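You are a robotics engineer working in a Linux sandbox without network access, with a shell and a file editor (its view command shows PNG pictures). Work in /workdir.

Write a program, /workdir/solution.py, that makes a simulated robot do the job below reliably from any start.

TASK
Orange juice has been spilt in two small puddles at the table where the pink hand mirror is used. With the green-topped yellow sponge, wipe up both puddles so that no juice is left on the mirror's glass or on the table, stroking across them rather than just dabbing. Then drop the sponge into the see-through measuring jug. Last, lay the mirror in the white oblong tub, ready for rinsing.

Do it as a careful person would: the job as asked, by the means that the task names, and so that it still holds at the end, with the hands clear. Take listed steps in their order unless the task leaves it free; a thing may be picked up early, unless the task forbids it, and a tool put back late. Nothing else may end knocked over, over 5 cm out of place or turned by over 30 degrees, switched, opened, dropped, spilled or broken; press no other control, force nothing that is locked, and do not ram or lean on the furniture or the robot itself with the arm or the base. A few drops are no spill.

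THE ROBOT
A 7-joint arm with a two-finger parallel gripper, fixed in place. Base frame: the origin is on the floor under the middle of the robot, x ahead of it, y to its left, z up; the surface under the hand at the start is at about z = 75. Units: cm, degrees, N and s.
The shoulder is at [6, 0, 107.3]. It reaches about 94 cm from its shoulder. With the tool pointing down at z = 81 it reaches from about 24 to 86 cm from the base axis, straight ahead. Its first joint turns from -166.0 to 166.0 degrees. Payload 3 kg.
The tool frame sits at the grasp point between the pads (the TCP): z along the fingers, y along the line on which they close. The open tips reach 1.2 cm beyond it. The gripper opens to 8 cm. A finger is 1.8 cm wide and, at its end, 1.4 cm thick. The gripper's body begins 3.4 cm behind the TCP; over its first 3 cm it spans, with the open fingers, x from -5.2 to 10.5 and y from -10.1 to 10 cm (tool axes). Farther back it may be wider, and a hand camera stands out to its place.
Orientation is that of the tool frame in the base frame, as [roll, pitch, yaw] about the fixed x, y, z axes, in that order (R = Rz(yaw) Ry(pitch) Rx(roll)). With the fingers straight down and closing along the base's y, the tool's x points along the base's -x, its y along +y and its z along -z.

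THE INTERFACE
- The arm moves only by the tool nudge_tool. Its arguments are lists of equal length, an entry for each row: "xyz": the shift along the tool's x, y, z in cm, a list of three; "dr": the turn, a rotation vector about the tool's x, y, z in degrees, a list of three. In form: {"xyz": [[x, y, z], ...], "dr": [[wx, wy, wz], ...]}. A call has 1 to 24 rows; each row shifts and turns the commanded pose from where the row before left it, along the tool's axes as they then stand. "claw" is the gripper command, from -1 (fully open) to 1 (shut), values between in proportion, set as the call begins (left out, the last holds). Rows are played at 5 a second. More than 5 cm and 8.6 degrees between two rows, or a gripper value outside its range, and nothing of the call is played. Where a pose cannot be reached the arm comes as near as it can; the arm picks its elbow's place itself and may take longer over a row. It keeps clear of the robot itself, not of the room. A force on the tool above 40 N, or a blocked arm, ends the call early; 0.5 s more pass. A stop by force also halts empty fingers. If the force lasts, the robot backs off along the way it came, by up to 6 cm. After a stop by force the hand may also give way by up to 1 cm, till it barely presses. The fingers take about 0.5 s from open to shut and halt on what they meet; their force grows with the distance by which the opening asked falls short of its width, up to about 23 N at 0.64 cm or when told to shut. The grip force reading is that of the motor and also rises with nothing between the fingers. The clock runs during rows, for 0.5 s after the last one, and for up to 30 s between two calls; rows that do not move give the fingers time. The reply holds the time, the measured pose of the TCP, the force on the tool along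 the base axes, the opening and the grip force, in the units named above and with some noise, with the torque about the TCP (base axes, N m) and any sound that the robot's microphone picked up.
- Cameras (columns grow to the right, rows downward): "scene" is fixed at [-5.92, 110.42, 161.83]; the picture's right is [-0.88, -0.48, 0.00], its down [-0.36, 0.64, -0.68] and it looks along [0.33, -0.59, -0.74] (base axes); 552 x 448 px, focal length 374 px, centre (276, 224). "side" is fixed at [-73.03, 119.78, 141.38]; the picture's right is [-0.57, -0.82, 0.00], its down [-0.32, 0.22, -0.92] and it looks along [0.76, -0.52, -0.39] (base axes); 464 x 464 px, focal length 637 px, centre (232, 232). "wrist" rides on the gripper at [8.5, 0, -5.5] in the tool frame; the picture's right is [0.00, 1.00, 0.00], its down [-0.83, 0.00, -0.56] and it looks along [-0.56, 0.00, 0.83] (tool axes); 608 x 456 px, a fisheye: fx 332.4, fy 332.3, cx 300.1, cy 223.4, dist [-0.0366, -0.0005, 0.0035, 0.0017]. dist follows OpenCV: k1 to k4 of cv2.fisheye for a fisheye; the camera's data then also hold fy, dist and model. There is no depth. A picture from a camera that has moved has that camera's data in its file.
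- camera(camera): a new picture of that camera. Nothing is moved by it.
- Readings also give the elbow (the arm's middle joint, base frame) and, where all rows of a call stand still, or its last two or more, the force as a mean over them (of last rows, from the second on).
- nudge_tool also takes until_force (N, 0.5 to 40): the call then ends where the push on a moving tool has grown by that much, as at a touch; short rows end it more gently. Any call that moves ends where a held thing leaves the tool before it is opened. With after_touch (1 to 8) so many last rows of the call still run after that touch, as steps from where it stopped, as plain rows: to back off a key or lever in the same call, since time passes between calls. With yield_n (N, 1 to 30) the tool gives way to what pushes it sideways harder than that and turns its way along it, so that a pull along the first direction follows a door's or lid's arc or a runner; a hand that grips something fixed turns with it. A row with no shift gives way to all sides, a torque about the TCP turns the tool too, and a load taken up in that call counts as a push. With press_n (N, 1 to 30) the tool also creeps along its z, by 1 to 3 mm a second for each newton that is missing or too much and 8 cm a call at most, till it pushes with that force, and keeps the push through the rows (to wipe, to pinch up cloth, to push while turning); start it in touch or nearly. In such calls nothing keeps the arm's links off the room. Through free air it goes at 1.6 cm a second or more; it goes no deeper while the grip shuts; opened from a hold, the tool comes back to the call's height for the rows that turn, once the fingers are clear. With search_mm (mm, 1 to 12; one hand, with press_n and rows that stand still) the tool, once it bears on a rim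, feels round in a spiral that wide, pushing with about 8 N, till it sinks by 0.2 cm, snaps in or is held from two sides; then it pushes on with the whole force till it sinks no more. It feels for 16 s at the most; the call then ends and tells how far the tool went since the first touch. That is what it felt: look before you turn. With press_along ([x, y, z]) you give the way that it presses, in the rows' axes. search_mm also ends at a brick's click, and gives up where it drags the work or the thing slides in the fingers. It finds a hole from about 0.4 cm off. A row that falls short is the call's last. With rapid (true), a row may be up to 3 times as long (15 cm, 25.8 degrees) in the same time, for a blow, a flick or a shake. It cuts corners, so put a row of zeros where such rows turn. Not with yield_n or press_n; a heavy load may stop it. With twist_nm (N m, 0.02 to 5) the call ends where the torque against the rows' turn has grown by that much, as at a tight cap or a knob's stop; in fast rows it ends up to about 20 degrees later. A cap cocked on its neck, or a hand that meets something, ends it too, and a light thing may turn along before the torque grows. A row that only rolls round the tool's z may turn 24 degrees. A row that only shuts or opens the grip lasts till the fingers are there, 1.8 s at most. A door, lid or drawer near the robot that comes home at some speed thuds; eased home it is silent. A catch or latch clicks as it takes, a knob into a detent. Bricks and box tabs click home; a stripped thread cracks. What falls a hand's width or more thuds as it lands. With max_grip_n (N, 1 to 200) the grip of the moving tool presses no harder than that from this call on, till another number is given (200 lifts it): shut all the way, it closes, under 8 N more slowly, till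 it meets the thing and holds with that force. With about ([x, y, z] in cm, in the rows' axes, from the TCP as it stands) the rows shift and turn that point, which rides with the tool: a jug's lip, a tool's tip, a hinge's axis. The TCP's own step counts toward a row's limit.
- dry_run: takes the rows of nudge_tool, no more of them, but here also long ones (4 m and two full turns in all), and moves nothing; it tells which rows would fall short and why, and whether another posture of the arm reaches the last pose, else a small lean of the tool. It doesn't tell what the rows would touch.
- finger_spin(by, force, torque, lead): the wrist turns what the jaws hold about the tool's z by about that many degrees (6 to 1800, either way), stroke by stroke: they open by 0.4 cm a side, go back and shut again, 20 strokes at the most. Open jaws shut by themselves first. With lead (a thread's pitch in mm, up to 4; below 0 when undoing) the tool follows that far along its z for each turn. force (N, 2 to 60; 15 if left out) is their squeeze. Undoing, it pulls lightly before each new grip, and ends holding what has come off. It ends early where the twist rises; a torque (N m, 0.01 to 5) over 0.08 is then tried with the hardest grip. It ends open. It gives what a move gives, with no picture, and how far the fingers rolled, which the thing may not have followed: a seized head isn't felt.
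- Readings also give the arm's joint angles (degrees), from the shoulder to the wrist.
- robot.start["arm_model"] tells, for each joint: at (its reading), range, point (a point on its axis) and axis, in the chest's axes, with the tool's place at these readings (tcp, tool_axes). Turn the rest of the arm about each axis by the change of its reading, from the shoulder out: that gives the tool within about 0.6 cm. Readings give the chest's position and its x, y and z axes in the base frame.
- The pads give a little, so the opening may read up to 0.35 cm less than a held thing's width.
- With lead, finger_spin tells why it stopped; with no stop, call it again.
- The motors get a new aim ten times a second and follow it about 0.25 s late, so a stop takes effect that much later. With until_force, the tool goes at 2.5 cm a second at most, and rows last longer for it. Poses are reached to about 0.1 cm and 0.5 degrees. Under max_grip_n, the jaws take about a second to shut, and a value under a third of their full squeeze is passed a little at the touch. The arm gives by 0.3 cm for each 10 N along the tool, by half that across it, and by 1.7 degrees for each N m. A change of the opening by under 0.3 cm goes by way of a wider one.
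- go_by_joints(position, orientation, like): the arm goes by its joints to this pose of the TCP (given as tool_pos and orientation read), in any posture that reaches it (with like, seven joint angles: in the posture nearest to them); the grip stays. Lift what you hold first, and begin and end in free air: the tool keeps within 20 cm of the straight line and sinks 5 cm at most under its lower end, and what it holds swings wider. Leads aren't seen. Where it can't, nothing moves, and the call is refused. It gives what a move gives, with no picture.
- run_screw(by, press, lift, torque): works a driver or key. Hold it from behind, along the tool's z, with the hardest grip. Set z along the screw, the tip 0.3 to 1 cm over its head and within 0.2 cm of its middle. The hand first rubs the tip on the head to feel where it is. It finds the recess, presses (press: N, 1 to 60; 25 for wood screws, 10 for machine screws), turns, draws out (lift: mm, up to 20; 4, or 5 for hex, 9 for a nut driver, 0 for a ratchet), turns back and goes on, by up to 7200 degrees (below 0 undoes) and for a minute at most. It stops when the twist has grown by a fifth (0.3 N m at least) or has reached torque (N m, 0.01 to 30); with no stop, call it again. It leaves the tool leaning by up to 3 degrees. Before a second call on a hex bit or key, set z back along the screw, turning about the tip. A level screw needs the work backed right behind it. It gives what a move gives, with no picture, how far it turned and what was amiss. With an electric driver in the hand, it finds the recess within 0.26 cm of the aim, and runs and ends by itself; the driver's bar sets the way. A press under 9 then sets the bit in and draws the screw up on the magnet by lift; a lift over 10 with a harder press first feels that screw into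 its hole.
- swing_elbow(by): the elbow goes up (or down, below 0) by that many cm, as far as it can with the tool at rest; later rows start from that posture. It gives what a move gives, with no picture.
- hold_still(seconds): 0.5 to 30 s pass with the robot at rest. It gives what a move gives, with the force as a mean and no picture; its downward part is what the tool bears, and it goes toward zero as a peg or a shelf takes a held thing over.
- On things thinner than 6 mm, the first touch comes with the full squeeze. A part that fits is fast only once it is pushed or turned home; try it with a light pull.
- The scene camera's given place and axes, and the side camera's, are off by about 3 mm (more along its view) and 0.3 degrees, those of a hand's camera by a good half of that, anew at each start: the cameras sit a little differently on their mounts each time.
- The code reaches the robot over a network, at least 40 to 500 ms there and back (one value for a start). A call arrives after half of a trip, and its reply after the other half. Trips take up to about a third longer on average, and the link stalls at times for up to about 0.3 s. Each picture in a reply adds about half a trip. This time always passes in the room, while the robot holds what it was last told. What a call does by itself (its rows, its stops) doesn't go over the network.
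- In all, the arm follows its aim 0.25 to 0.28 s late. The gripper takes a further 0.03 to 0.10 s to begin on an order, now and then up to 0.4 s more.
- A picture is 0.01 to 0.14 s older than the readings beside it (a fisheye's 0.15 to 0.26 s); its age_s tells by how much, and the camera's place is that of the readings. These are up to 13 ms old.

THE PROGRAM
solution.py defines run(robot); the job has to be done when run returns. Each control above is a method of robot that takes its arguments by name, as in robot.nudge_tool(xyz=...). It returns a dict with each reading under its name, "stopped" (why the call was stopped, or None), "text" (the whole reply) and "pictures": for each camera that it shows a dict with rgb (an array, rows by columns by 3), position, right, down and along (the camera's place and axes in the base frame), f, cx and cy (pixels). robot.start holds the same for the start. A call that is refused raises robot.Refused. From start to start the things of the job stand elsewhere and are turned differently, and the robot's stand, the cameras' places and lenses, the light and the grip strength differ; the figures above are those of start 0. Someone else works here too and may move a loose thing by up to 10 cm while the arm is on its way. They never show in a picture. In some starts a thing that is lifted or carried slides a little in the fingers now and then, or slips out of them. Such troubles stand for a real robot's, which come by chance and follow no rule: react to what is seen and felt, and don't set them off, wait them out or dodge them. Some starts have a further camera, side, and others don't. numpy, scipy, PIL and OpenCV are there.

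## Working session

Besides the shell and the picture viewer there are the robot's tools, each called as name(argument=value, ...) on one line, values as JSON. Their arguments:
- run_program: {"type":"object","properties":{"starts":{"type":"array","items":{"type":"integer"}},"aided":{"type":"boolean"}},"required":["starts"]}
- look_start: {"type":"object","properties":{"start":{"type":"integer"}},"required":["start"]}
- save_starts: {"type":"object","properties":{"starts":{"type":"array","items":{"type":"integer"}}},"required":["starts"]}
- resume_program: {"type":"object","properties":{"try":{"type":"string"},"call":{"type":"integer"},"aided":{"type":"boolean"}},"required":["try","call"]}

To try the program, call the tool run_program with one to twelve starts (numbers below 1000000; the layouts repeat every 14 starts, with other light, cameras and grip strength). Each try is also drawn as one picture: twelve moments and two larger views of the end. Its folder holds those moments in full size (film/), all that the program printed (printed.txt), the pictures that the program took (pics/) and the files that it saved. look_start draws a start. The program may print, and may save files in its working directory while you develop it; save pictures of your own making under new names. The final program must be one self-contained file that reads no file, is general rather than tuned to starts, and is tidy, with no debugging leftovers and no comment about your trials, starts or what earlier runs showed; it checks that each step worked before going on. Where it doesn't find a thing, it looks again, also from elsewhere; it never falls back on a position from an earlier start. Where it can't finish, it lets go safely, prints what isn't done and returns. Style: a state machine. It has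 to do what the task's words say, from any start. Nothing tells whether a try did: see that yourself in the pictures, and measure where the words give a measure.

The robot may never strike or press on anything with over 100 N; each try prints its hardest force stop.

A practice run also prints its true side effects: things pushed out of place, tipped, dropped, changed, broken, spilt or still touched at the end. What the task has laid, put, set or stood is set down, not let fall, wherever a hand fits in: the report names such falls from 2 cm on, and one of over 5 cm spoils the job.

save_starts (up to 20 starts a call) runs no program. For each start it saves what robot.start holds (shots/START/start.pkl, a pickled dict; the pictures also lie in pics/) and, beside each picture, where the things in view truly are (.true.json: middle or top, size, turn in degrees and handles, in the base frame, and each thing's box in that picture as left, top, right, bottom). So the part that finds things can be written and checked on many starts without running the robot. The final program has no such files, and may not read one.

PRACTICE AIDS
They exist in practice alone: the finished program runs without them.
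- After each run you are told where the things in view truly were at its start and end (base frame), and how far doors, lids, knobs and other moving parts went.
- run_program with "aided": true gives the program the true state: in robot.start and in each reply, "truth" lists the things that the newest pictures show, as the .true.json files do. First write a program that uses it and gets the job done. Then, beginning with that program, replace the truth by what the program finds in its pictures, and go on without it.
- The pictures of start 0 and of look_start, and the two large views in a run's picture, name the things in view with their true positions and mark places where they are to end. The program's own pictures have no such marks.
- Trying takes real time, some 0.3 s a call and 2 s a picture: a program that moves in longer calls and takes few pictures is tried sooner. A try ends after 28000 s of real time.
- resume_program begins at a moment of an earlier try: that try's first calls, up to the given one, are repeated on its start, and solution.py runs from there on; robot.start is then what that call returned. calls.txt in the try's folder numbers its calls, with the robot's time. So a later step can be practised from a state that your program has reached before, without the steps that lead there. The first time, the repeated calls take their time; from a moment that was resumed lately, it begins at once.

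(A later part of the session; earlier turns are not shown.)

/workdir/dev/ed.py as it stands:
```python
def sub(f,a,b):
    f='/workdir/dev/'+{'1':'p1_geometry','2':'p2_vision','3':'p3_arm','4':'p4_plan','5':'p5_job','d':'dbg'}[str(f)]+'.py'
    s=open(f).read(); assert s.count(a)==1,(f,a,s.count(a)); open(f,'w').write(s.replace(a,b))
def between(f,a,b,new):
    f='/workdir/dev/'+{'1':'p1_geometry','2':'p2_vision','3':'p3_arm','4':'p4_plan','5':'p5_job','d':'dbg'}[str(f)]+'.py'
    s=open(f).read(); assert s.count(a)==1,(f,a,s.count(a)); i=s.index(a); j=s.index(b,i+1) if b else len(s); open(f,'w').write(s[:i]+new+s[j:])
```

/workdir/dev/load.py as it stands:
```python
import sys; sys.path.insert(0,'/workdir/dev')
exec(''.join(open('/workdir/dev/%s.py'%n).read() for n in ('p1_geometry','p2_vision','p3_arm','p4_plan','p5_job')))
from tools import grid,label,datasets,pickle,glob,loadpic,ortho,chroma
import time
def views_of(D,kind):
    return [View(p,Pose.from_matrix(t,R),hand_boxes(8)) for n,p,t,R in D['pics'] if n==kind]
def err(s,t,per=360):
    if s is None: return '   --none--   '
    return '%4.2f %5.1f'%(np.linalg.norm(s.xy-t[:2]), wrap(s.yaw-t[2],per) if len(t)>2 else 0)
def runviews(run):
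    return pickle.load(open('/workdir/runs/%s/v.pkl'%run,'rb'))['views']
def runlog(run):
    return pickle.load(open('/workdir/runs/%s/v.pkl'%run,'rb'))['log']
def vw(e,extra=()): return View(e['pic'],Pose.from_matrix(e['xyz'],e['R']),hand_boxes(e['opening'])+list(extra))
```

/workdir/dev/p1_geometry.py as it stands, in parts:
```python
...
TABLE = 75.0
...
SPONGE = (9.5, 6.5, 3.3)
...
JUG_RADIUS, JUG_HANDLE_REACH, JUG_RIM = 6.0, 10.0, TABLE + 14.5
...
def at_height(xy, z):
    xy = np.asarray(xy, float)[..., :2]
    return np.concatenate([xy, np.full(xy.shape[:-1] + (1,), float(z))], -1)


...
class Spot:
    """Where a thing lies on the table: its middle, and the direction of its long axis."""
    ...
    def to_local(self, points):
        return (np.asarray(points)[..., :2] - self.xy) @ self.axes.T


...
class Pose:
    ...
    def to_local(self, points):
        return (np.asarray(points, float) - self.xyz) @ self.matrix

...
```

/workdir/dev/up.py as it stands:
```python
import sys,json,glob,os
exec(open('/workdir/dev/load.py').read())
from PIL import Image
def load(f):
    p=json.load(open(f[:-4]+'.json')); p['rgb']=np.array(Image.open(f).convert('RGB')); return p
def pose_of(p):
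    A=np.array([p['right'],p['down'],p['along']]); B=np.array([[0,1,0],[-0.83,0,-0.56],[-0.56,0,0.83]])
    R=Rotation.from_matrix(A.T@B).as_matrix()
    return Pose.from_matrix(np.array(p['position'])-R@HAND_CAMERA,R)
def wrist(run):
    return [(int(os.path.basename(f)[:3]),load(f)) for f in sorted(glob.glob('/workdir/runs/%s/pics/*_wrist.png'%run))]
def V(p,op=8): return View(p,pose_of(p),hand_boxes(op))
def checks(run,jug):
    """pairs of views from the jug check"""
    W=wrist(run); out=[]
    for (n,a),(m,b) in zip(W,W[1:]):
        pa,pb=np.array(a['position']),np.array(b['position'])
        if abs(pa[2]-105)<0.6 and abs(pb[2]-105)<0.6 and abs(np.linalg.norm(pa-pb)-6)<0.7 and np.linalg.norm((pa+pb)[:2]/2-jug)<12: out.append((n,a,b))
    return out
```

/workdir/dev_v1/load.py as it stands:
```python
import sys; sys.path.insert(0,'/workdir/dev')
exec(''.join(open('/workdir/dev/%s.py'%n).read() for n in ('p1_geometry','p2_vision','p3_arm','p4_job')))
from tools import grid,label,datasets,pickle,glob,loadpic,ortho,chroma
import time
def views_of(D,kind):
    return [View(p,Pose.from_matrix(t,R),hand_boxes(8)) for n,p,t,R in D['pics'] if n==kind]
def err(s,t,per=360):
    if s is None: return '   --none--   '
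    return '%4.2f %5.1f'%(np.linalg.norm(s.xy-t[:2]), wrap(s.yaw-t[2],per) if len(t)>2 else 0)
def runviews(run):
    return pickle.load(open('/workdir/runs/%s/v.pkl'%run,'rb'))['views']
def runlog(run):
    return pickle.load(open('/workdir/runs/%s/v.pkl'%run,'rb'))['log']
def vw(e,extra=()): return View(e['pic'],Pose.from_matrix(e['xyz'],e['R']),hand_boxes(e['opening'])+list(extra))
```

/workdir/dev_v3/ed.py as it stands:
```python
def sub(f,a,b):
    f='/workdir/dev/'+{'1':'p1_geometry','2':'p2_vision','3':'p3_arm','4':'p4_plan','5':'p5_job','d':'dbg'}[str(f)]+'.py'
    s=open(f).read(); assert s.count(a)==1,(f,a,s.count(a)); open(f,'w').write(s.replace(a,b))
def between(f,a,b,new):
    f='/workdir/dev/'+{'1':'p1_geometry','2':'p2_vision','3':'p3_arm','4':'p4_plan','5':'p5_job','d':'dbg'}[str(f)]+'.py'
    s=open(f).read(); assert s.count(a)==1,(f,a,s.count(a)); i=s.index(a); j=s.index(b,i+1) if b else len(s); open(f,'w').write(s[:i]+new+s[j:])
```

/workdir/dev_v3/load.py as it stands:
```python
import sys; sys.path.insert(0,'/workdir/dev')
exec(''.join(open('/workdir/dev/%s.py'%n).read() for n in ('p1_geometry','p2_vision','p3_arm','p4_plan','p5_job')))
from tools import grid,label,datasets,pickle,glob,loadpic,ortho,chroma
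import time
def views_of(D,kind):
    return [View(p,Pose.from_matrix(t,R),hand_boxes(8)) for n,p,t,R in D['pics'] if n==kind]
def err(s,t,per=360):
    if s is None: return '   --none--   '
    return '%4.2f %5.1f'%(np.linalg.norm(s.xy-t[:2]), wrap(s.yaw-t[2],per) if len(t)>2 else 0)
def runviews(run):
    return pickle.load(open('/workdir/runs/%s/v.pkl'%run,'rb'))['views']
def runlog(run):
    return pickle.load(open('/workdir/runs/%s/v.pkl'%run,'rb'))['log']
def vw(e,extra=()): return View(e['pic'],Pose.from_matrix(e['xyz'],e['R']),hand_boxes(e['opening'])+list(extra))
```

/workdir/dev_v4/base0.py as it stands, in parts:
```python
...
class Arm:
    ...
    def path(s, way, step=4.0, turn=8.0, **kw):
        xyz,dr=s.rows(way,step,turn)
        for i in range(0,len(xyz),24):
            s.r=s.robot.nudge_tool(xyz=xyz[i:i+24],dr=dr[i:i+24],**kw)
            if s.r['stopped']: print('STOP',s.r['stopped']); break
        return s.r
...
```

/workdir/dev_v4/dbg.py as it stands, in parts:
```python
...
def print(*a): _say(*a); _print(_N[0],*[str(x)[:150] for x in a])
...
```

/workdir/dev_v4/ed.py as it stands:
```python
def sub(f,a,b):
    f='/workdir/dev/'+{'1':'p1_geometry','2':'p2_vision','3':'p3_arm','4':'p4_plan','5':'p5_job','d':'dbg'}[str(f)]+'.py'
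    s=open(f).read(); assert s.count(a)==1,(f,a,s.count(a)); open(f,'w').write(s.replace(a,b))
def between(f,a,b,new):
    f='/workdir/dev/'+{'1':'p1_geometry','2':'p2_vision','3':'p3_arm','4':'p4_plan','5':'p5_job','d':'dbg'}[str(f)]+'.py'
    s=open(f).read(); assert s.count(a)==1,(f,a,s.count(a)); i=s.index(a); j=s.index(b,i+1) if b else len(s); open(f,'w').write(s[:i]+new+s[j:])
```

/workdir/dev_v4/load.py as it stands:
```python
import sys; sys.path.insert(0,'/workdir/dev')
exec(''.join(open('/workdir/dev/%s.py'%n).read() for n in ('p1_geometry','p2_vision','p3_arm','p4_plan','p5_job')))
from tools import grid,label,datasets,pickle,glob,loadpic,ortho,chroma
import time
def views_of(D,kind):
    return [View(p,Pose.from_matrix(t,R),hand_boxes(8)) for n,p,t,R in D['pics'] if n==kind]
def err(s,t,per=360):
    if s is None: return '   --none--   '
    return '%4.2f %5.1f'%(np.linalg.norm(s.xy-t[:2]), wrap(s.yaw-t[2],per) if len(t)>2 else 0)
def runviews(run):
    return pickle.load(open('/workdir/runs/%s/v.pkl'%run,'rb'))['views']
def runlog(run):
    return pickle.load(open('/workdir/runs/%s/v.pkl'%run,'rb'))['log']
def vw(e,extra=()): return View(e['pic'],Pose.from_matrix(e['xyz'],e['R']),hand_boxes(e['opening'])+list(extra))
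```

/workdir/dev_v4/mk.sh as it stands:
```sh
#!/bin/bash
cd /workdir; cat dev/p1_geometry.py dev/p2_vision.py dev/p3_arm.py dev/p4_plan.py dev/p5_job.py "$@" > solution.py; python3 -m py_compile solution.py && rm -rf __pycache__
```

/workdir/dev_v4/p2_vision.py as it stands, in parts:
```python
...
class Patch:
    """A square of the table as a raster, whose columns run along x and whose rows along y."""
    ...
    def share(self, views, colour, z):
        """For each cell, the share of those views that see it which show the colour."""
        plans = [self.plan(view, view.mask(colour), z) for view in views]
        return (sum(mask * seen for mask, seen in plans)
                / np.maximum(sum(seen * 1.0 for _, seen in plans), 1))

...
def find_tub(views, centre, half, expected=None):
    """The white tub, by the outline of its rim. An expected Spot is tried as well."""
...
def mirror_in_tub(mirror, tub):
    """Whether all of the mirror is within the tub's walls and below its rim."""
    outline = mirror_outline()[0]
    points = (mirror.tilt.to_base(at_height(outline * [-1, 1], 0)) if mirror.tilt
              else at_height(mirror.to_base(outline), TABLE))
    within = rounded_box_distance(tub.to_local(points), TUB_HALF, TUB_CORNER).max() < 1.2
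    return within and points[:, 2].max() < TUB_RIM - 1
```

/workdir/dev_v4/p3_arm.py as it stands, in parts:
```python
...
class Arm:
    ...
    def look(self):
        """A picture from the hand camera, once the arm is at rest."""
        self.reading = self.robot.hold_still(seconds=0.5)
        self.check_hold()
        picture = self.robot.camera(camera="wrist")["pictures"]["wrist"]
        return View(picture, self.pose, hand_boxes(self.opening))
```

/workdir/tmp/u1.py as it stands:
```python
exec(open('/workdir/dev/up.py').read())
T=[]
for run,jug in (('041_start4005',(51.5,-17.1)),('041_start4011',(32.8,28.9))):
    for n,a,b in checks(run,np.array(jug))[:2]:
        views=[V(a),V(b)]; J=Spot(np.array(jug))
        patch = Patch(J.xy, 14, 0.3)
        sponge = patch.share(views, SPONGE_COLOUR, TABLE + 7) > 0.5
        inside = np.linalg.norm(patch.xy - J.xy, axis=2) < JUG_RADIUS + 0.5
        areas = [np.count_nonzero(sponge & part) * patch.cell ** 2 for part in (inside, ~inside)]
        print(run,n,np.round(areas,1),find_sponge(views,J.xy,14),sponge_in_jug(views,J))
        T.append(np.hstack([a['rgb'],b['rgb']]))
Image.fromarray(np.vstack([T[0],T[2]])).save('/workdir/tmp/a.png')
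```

View /workdir/tmp/a.png

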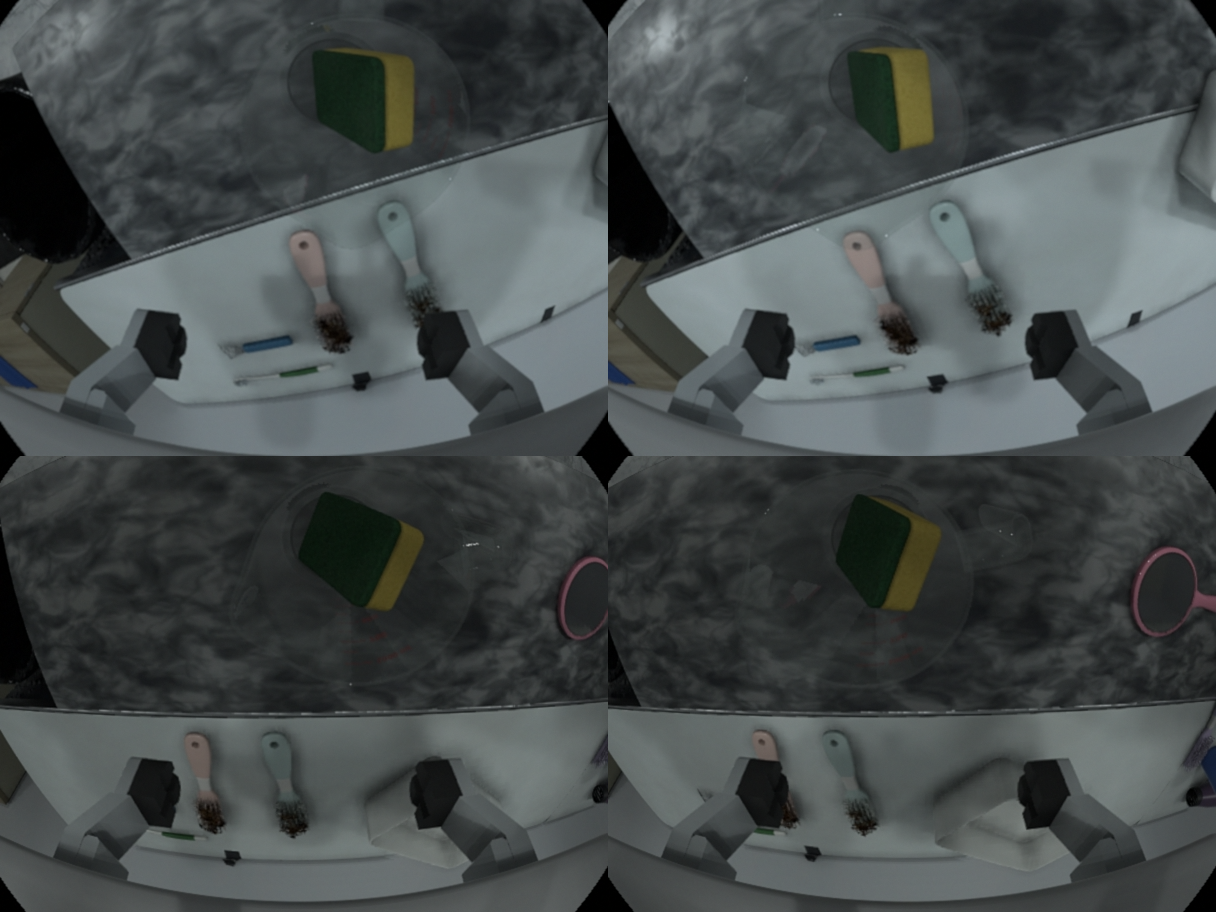

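```bash
cd /workdir; python3 - <<'E'
exec(open('/workdir/dev/ed.py').read())
between(2,'def sponge_in_jug(views, jug):','def mirror_in_tub(','''def sight_sponge(views, near):
    """The point at which the lines of sight to the sponge's middle meet, or None."""
    patch, level = Patch(near, 14, 0.3), TABLE + SPONGE[0] / 2
    offsets = []        # for each line, the matrix that gives a point's offset from it
    for view in views:
        blobs = patch.blobs(patch.share([view], SPONGE_COLOUR, level) > 0.5, 12, join=1)
        if not blobs:
            return None
        sight = at_height(blobs[0].mean(0), level) - view.position
        offsets.append(np.eye(3) - np.outer(sight, sight) / (sight @ sight))
    return np.linalg.solve(sum(offsets), sum(m @ view.position for m, view in zip(offsets, views)))


def sponge_in_jug(views, jug):
    """Whether the sponge is within the jug's wall, below its rim and higher than on the table."""
    middle = sight_sponge(views, jug.xy)
    return (middle is not None and np.linalg.norm(jug.to_local(middle)) < JUG_RADIUS - 1
            and TABLE + SPONGE[2] < middle[2] < JUG_RIM - 1)


''')
E
cat > tmp/u2.py <<'E'
exec(open('/workdir/dev/up.py').read())
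J={6:(34.9,-11.0),7:(32.8,28.9),8:(43.0,-4.1),9:(50.8,27.1),10:(37.5,-14.5),11:(41.9,15.4),12:(32.6,30.0),13:(38.4,23.6),0:(47.3,61.1),1:(51.5,-17.1),2:(41.8,-18.2),3:(46.6,16.4),4:(54.7,26.4),5:(48.8,3.0)}
res=[]
for run in sorted(os.listdir('/workdir/runs')):
    if not '030'<run[:3]<'099': continue
    jug=np.array(J[int(run.split('start')[1])%14])
    for n,a,b in checks(run,jug)[:1]:
        m=sight_sponge([V(a),V(b)],jug)
        res.append((run,None if m is None else (round(np.linalg.norm(m[:2]-jug),1),round(m[2],1))))
print(len(res)); print([r for r in res if r[1] is None or r[1][0]>3 or not 79.5<r[1][1]<82])
a=np.array([r[1] for r in res if r[1]]); print(np.percentile(a,[0,5,50,95,100],axis=0))
E
python3 tmp/u2.py
```

```text
40
[('036_start14', (np.float64(1.7), np.float64(83.1))), ('036_start197', (np.float64(1.0), np.float64(83.0))), ('036_start198', (np.float64(1.2), np.float64(83.5))), ('036_start199', (np.float64(1.1), np.float64(83.5))), ('036_start200', (np.float64(1.7), np.float64(83.2))), ('036_start201', (np.float64(1.8), np.float64(83.2))), ('036_start202', (np.float64(1.3), np.float64(83.2))), ('037_start203', (np.float64(2.2), np.float64(83.4))), ('037_start204', (np.float64(0.6), np.float64(83.6))), ('037_start205', (np.float64(2.0), np.float64(83.1))), ('037_start206', (np.float64(1.3), np.float64(83.3))), ('037_start208', (np.float64(1.2), np.float64(83.4))), ('037_start209', (np.float64(1.3), np.float64(83.3))), ('039_start300', (np.float64(1.8), np.float64(83.5))), ('039_start301', (np.float64(2.1), np.float64(83.3))), ('039_start302', (np.float64(0.9), np.float64(83.3))), ('039_start303', (np.float64(1.4), np.float64(83.1))), ('039_start304', (np.float64(1.7), np.float64(83.3))), ('039_start305', (np.float64(0.8), np.float64(83.5))), ('040_start308',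 (np.float64(1.1), np.float64(83.3))), ('040_start309', (np.float64(0.6), np.float64(83.2))), ('040_start310', (np.float64(1.7), np.float64(83.1))), ('040_start311', (np.float64(0.9), np.float64(83.0))), ('040_start312', (np.float64(1.3), np.float64(83.1))), ('040_start313', (np.float64(0.9), np.float64(83.0))), ('041_start4001', (np.float64(1.1), np.float64(83.7))), ('041_start4002', (np.float64(0.6), np.float64(83.0))), ('041_start4003', (np.float64(1.4), np.float64(83.3))), ('041_start4004', (np.float64(1.8), np.float64(83.2))), ('041_start4006', (np.float64(1.5), np.float64(83.1))), ('041_start4007', (np.float64(0.6), np.float64(83.2))), ('041_start4008', (np.float64(2.4), np.float64(83.3))), ('041_start4009', (np.float64(0.9), np.float64(83.1))), ('041_start4010', (np.float64(2.6), np.float64(82.8))), ('041_start4012', (np.float64(1.0), np.float64(83.3)))]
[[ 0.6   80.9  ]
 [ 0.6   81.1  ]
 [ 1.3   83.2  ]
 [ 2.605 83.505]
 [ 2.8   83.7  ]]
```

View /workdir/runs/041_start4002/film.png

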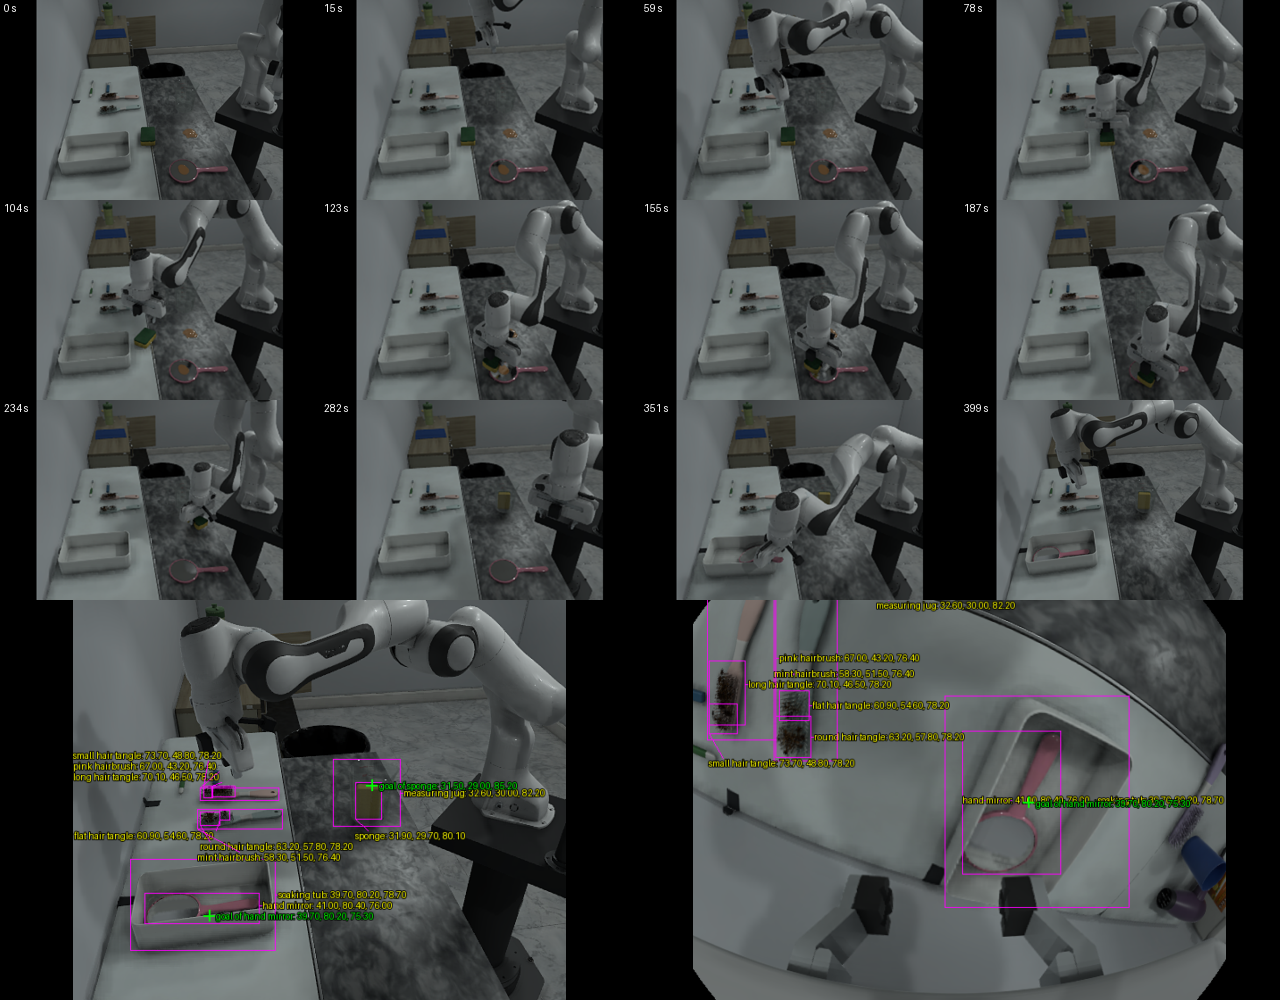

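```bash
cd /workdir; cut -c1-60 runs/041_start4002/calls.txt | sed -n 200,270p | tr '\n' ';' | sed 's/nudge_tool/N/g; s/hold_still/h/g; s/dry_run/d/g; s/camera/c/g'; cat > tmp/u3.py <<'E'
exec(open('/workdir/dev/up.py').read())
W=wrist('041_start4002')[-14:]
T=[]
for n,p in W:
    v=V(p); t=find_tub([v],np.array([41,81.]),12,expected=Spot(np.array([41.4,82]),44))
    print(n,np.round(pose_of(p).xyz,1),None if t is None else (np.round(t.xy,1),round(t.yaw%180,1)))
    im=np.clip(p['rgb']*1.5,0,255).astype(np.uint8); im=cv2.resize(im,(380,285)); cv2.putText(im,str(n),(5,20),0,0.7,(255,255,0),2); T.append(im)
T=T[2:]
Image.fromarray(np.vstack([np.hstack(T[i:i+4]) for i in (0,4,8)])).save('/workdir/tmp/a.png')
E
echo; python3 tmp/u3.py
```

```text
200 303.5 s N;201 306.9 s N;202 309.9 s N;203 311.0 s h;204 311.0 s c;205 313.9 s d;206 315.8 s N;207 315.9 s d;208 318.3 s N;209 319.4 s h;210 319.4 s c;211 319.7 s d;212 321.1 s N;213 322.2 s h;214 322.3 s c;215 324.3 s d;216 325.3 s N;217 326.4 s h;218 326.4 s c;219 326.7 s d;220 328.5 s N;221 329.6 s h;222 329.6 s c;223 331.6 s d;224 334.7 s N;225 335.8 s h;226 335.9 s c;227 336.1 s d;228 338.5 s N;229 339.6 s h;230 339.7 s c;231 342.1 s d;232 345.4 s N;233 346.8 s N;234 350.6 s N;235 354.2 s N;236 355.8 s N;237 358.8 s N;238 361.4 s N;239 362.5 s h;240 362.5 s c;241 364.5 s d;242 366.0 s N;243 367.1 s h;244 367.2 s c;245 367.7 s d;246 369.8 s N;247 370.8 s h;248 370.9 s c;249 375.1 s N;250 375.6 s d;251 380.8 s N;252 381.8 s N;253 383.4 s N;254 384.8 s N;255 384.9 s d;256 386.5 s N;257 387.6 s h;258 387.6 s c;259 387.9 s d;260 390.0 s N;261 391.1 s h;262 391.2 s c;263 393.4 s d;264 394.2 s N;265 395.4 s h;266 395.4 s c;267 395.7 s d;268 397.3 s N;269 398.4 s h;270 398.5 s c;
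235 [ 35.3  69.6 105.8] None
242 [ 44.3  64.3 105.8] (array([39.2, 81.3]), np.float64(39.2))
246 [ 28.3  71.5 105.7] (array([38.9, 81.3]), np.float64(39.3))
250 [ 29.   72.4 102.9] None
254 [ 45.9  64.7 102.8] (array([39.2, 81.4]), np.float64(39.7))
259 [ 19.2  74.5 102.8] (array([38.7, 81.6]), np.float64(39.7))
263 [ 37.5  69.  102.7] (array([38.8, 81.5]), np.float64(39.4))
274 [ 32.6  71.1 105.5] (array([40.2, 79.3]), np.float64(46.6))
278 [ 42.6  65.5 105.8] (array([26.5, 86.3]), np.float64(46.9))
283 [ 25.7  72.3 105.8] (array([35.6, 74.7]), np.float64(45.7))
293 [ 44.2  64.6 105.9] (array([40.5, 79.7]), np.float64(46.1))
298 [ 27.1  72.2 105.7] (array([35.5, 74.7]), np.float64(47.7))
302 [ 27.5  72.5 102.8] (array([35.6, 74.6]), np.float64(48.7))
306 [ 44.2  65.2 102.9] (array([40.6, 79.7]), np.float64(46.4))
```

View /workdir/tmp/a.png

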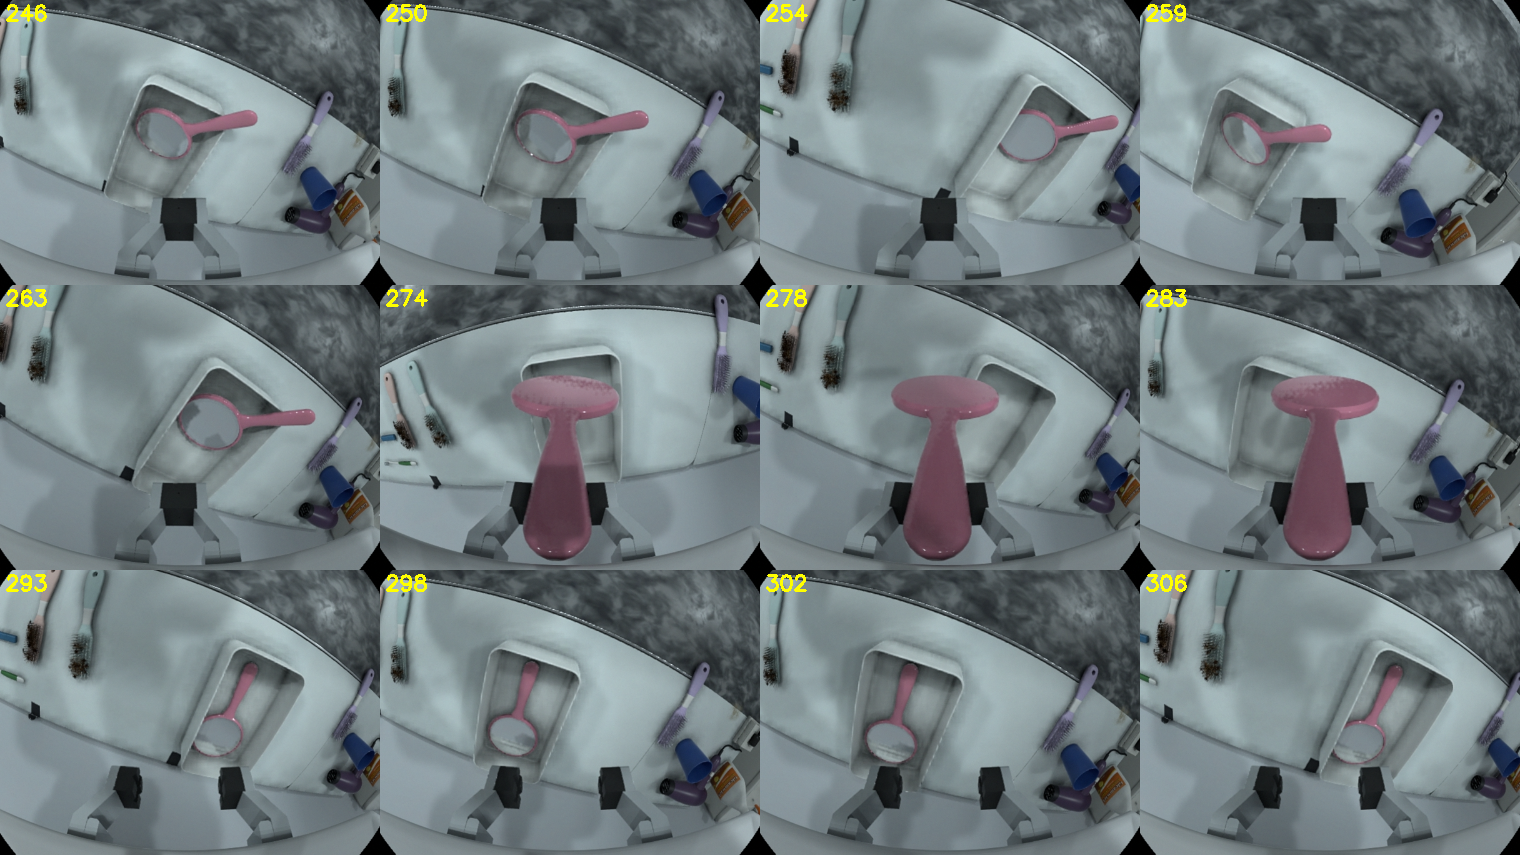

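```bash
cd /workdir; python3 - <<'E'
exec(open('/workdir/dev/ed.py').read())
sub(2,'''    """Whether the sponge is within the jug's wall, below its rim and higher than on the table."""''',
'''    """Whether the sponge is within the jug, and too high up to be lying on the table."""''')
sub(2,"and TABLE + SPONGE[2] < middle[2] < JUG_RIM - 1)","and TABLE + SPONGE[2] + 0.8 < middle[2] < JUG_RIM - 1)")
E
cat > tmp/u4.py <<'E'
exec(open('/workdir/dev/up.py').read())
S={6:(55.5,21.7),7:(31.4,56.3),8:(53.4,15.6),9:(26.1,66.4),10:(54.8,21.8),11:(35.9,68.0),12:(32.2,60.2),13:(30.9,53.4),0:(26.4,56.1),1:(54.6,0.6),2:(57.4,13.8),3:(30.8,67.7),4:(33.5,39.2),5:(55.4,32.6)}
z=[]
for run in sorted(os.listdir('/workdir/runs')):
    if not '039'<run[:4]<'041': continue
    s=np.array(S[int(run.split('start')[1])%14]); W=[p for n,p in wrist(run)[:14]]
    i=[k for k,p in enumerate(W) if abs(p['position'][2]-103)<0.6][0]
    far=min([p for p in W[1:7]],key=lambda p:abs(np.linalg.norm(np.array(p['position'][:2])-W[i]['position'][:2])-12))
    m=sight_sponge([V(far),V(W[i])],s); z.append(None if m is None else round(float(m[2]),1))
print(z)
E
python3 tmp/u4.py; python3 tmp/u1.py | sed 's/Spot(.*)//'; dev/mk.sh; python3 dev/audit.py 'runs/041_*'
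```

```text
[77.1, 77.2, 77.1, 75.7, 77.5, 76.2, 75.2, 76.6, 76.7, 77.2, 77.7, 75.6, 77.4, 76.3]
041_start4005 165 [38.1  0.4]  True
041_start4005 301 [38.1  0.4]  True
041_start4011 171 [43.1  0. ]  True
041_start4011 308 [43.4  0. ] None True
12
```

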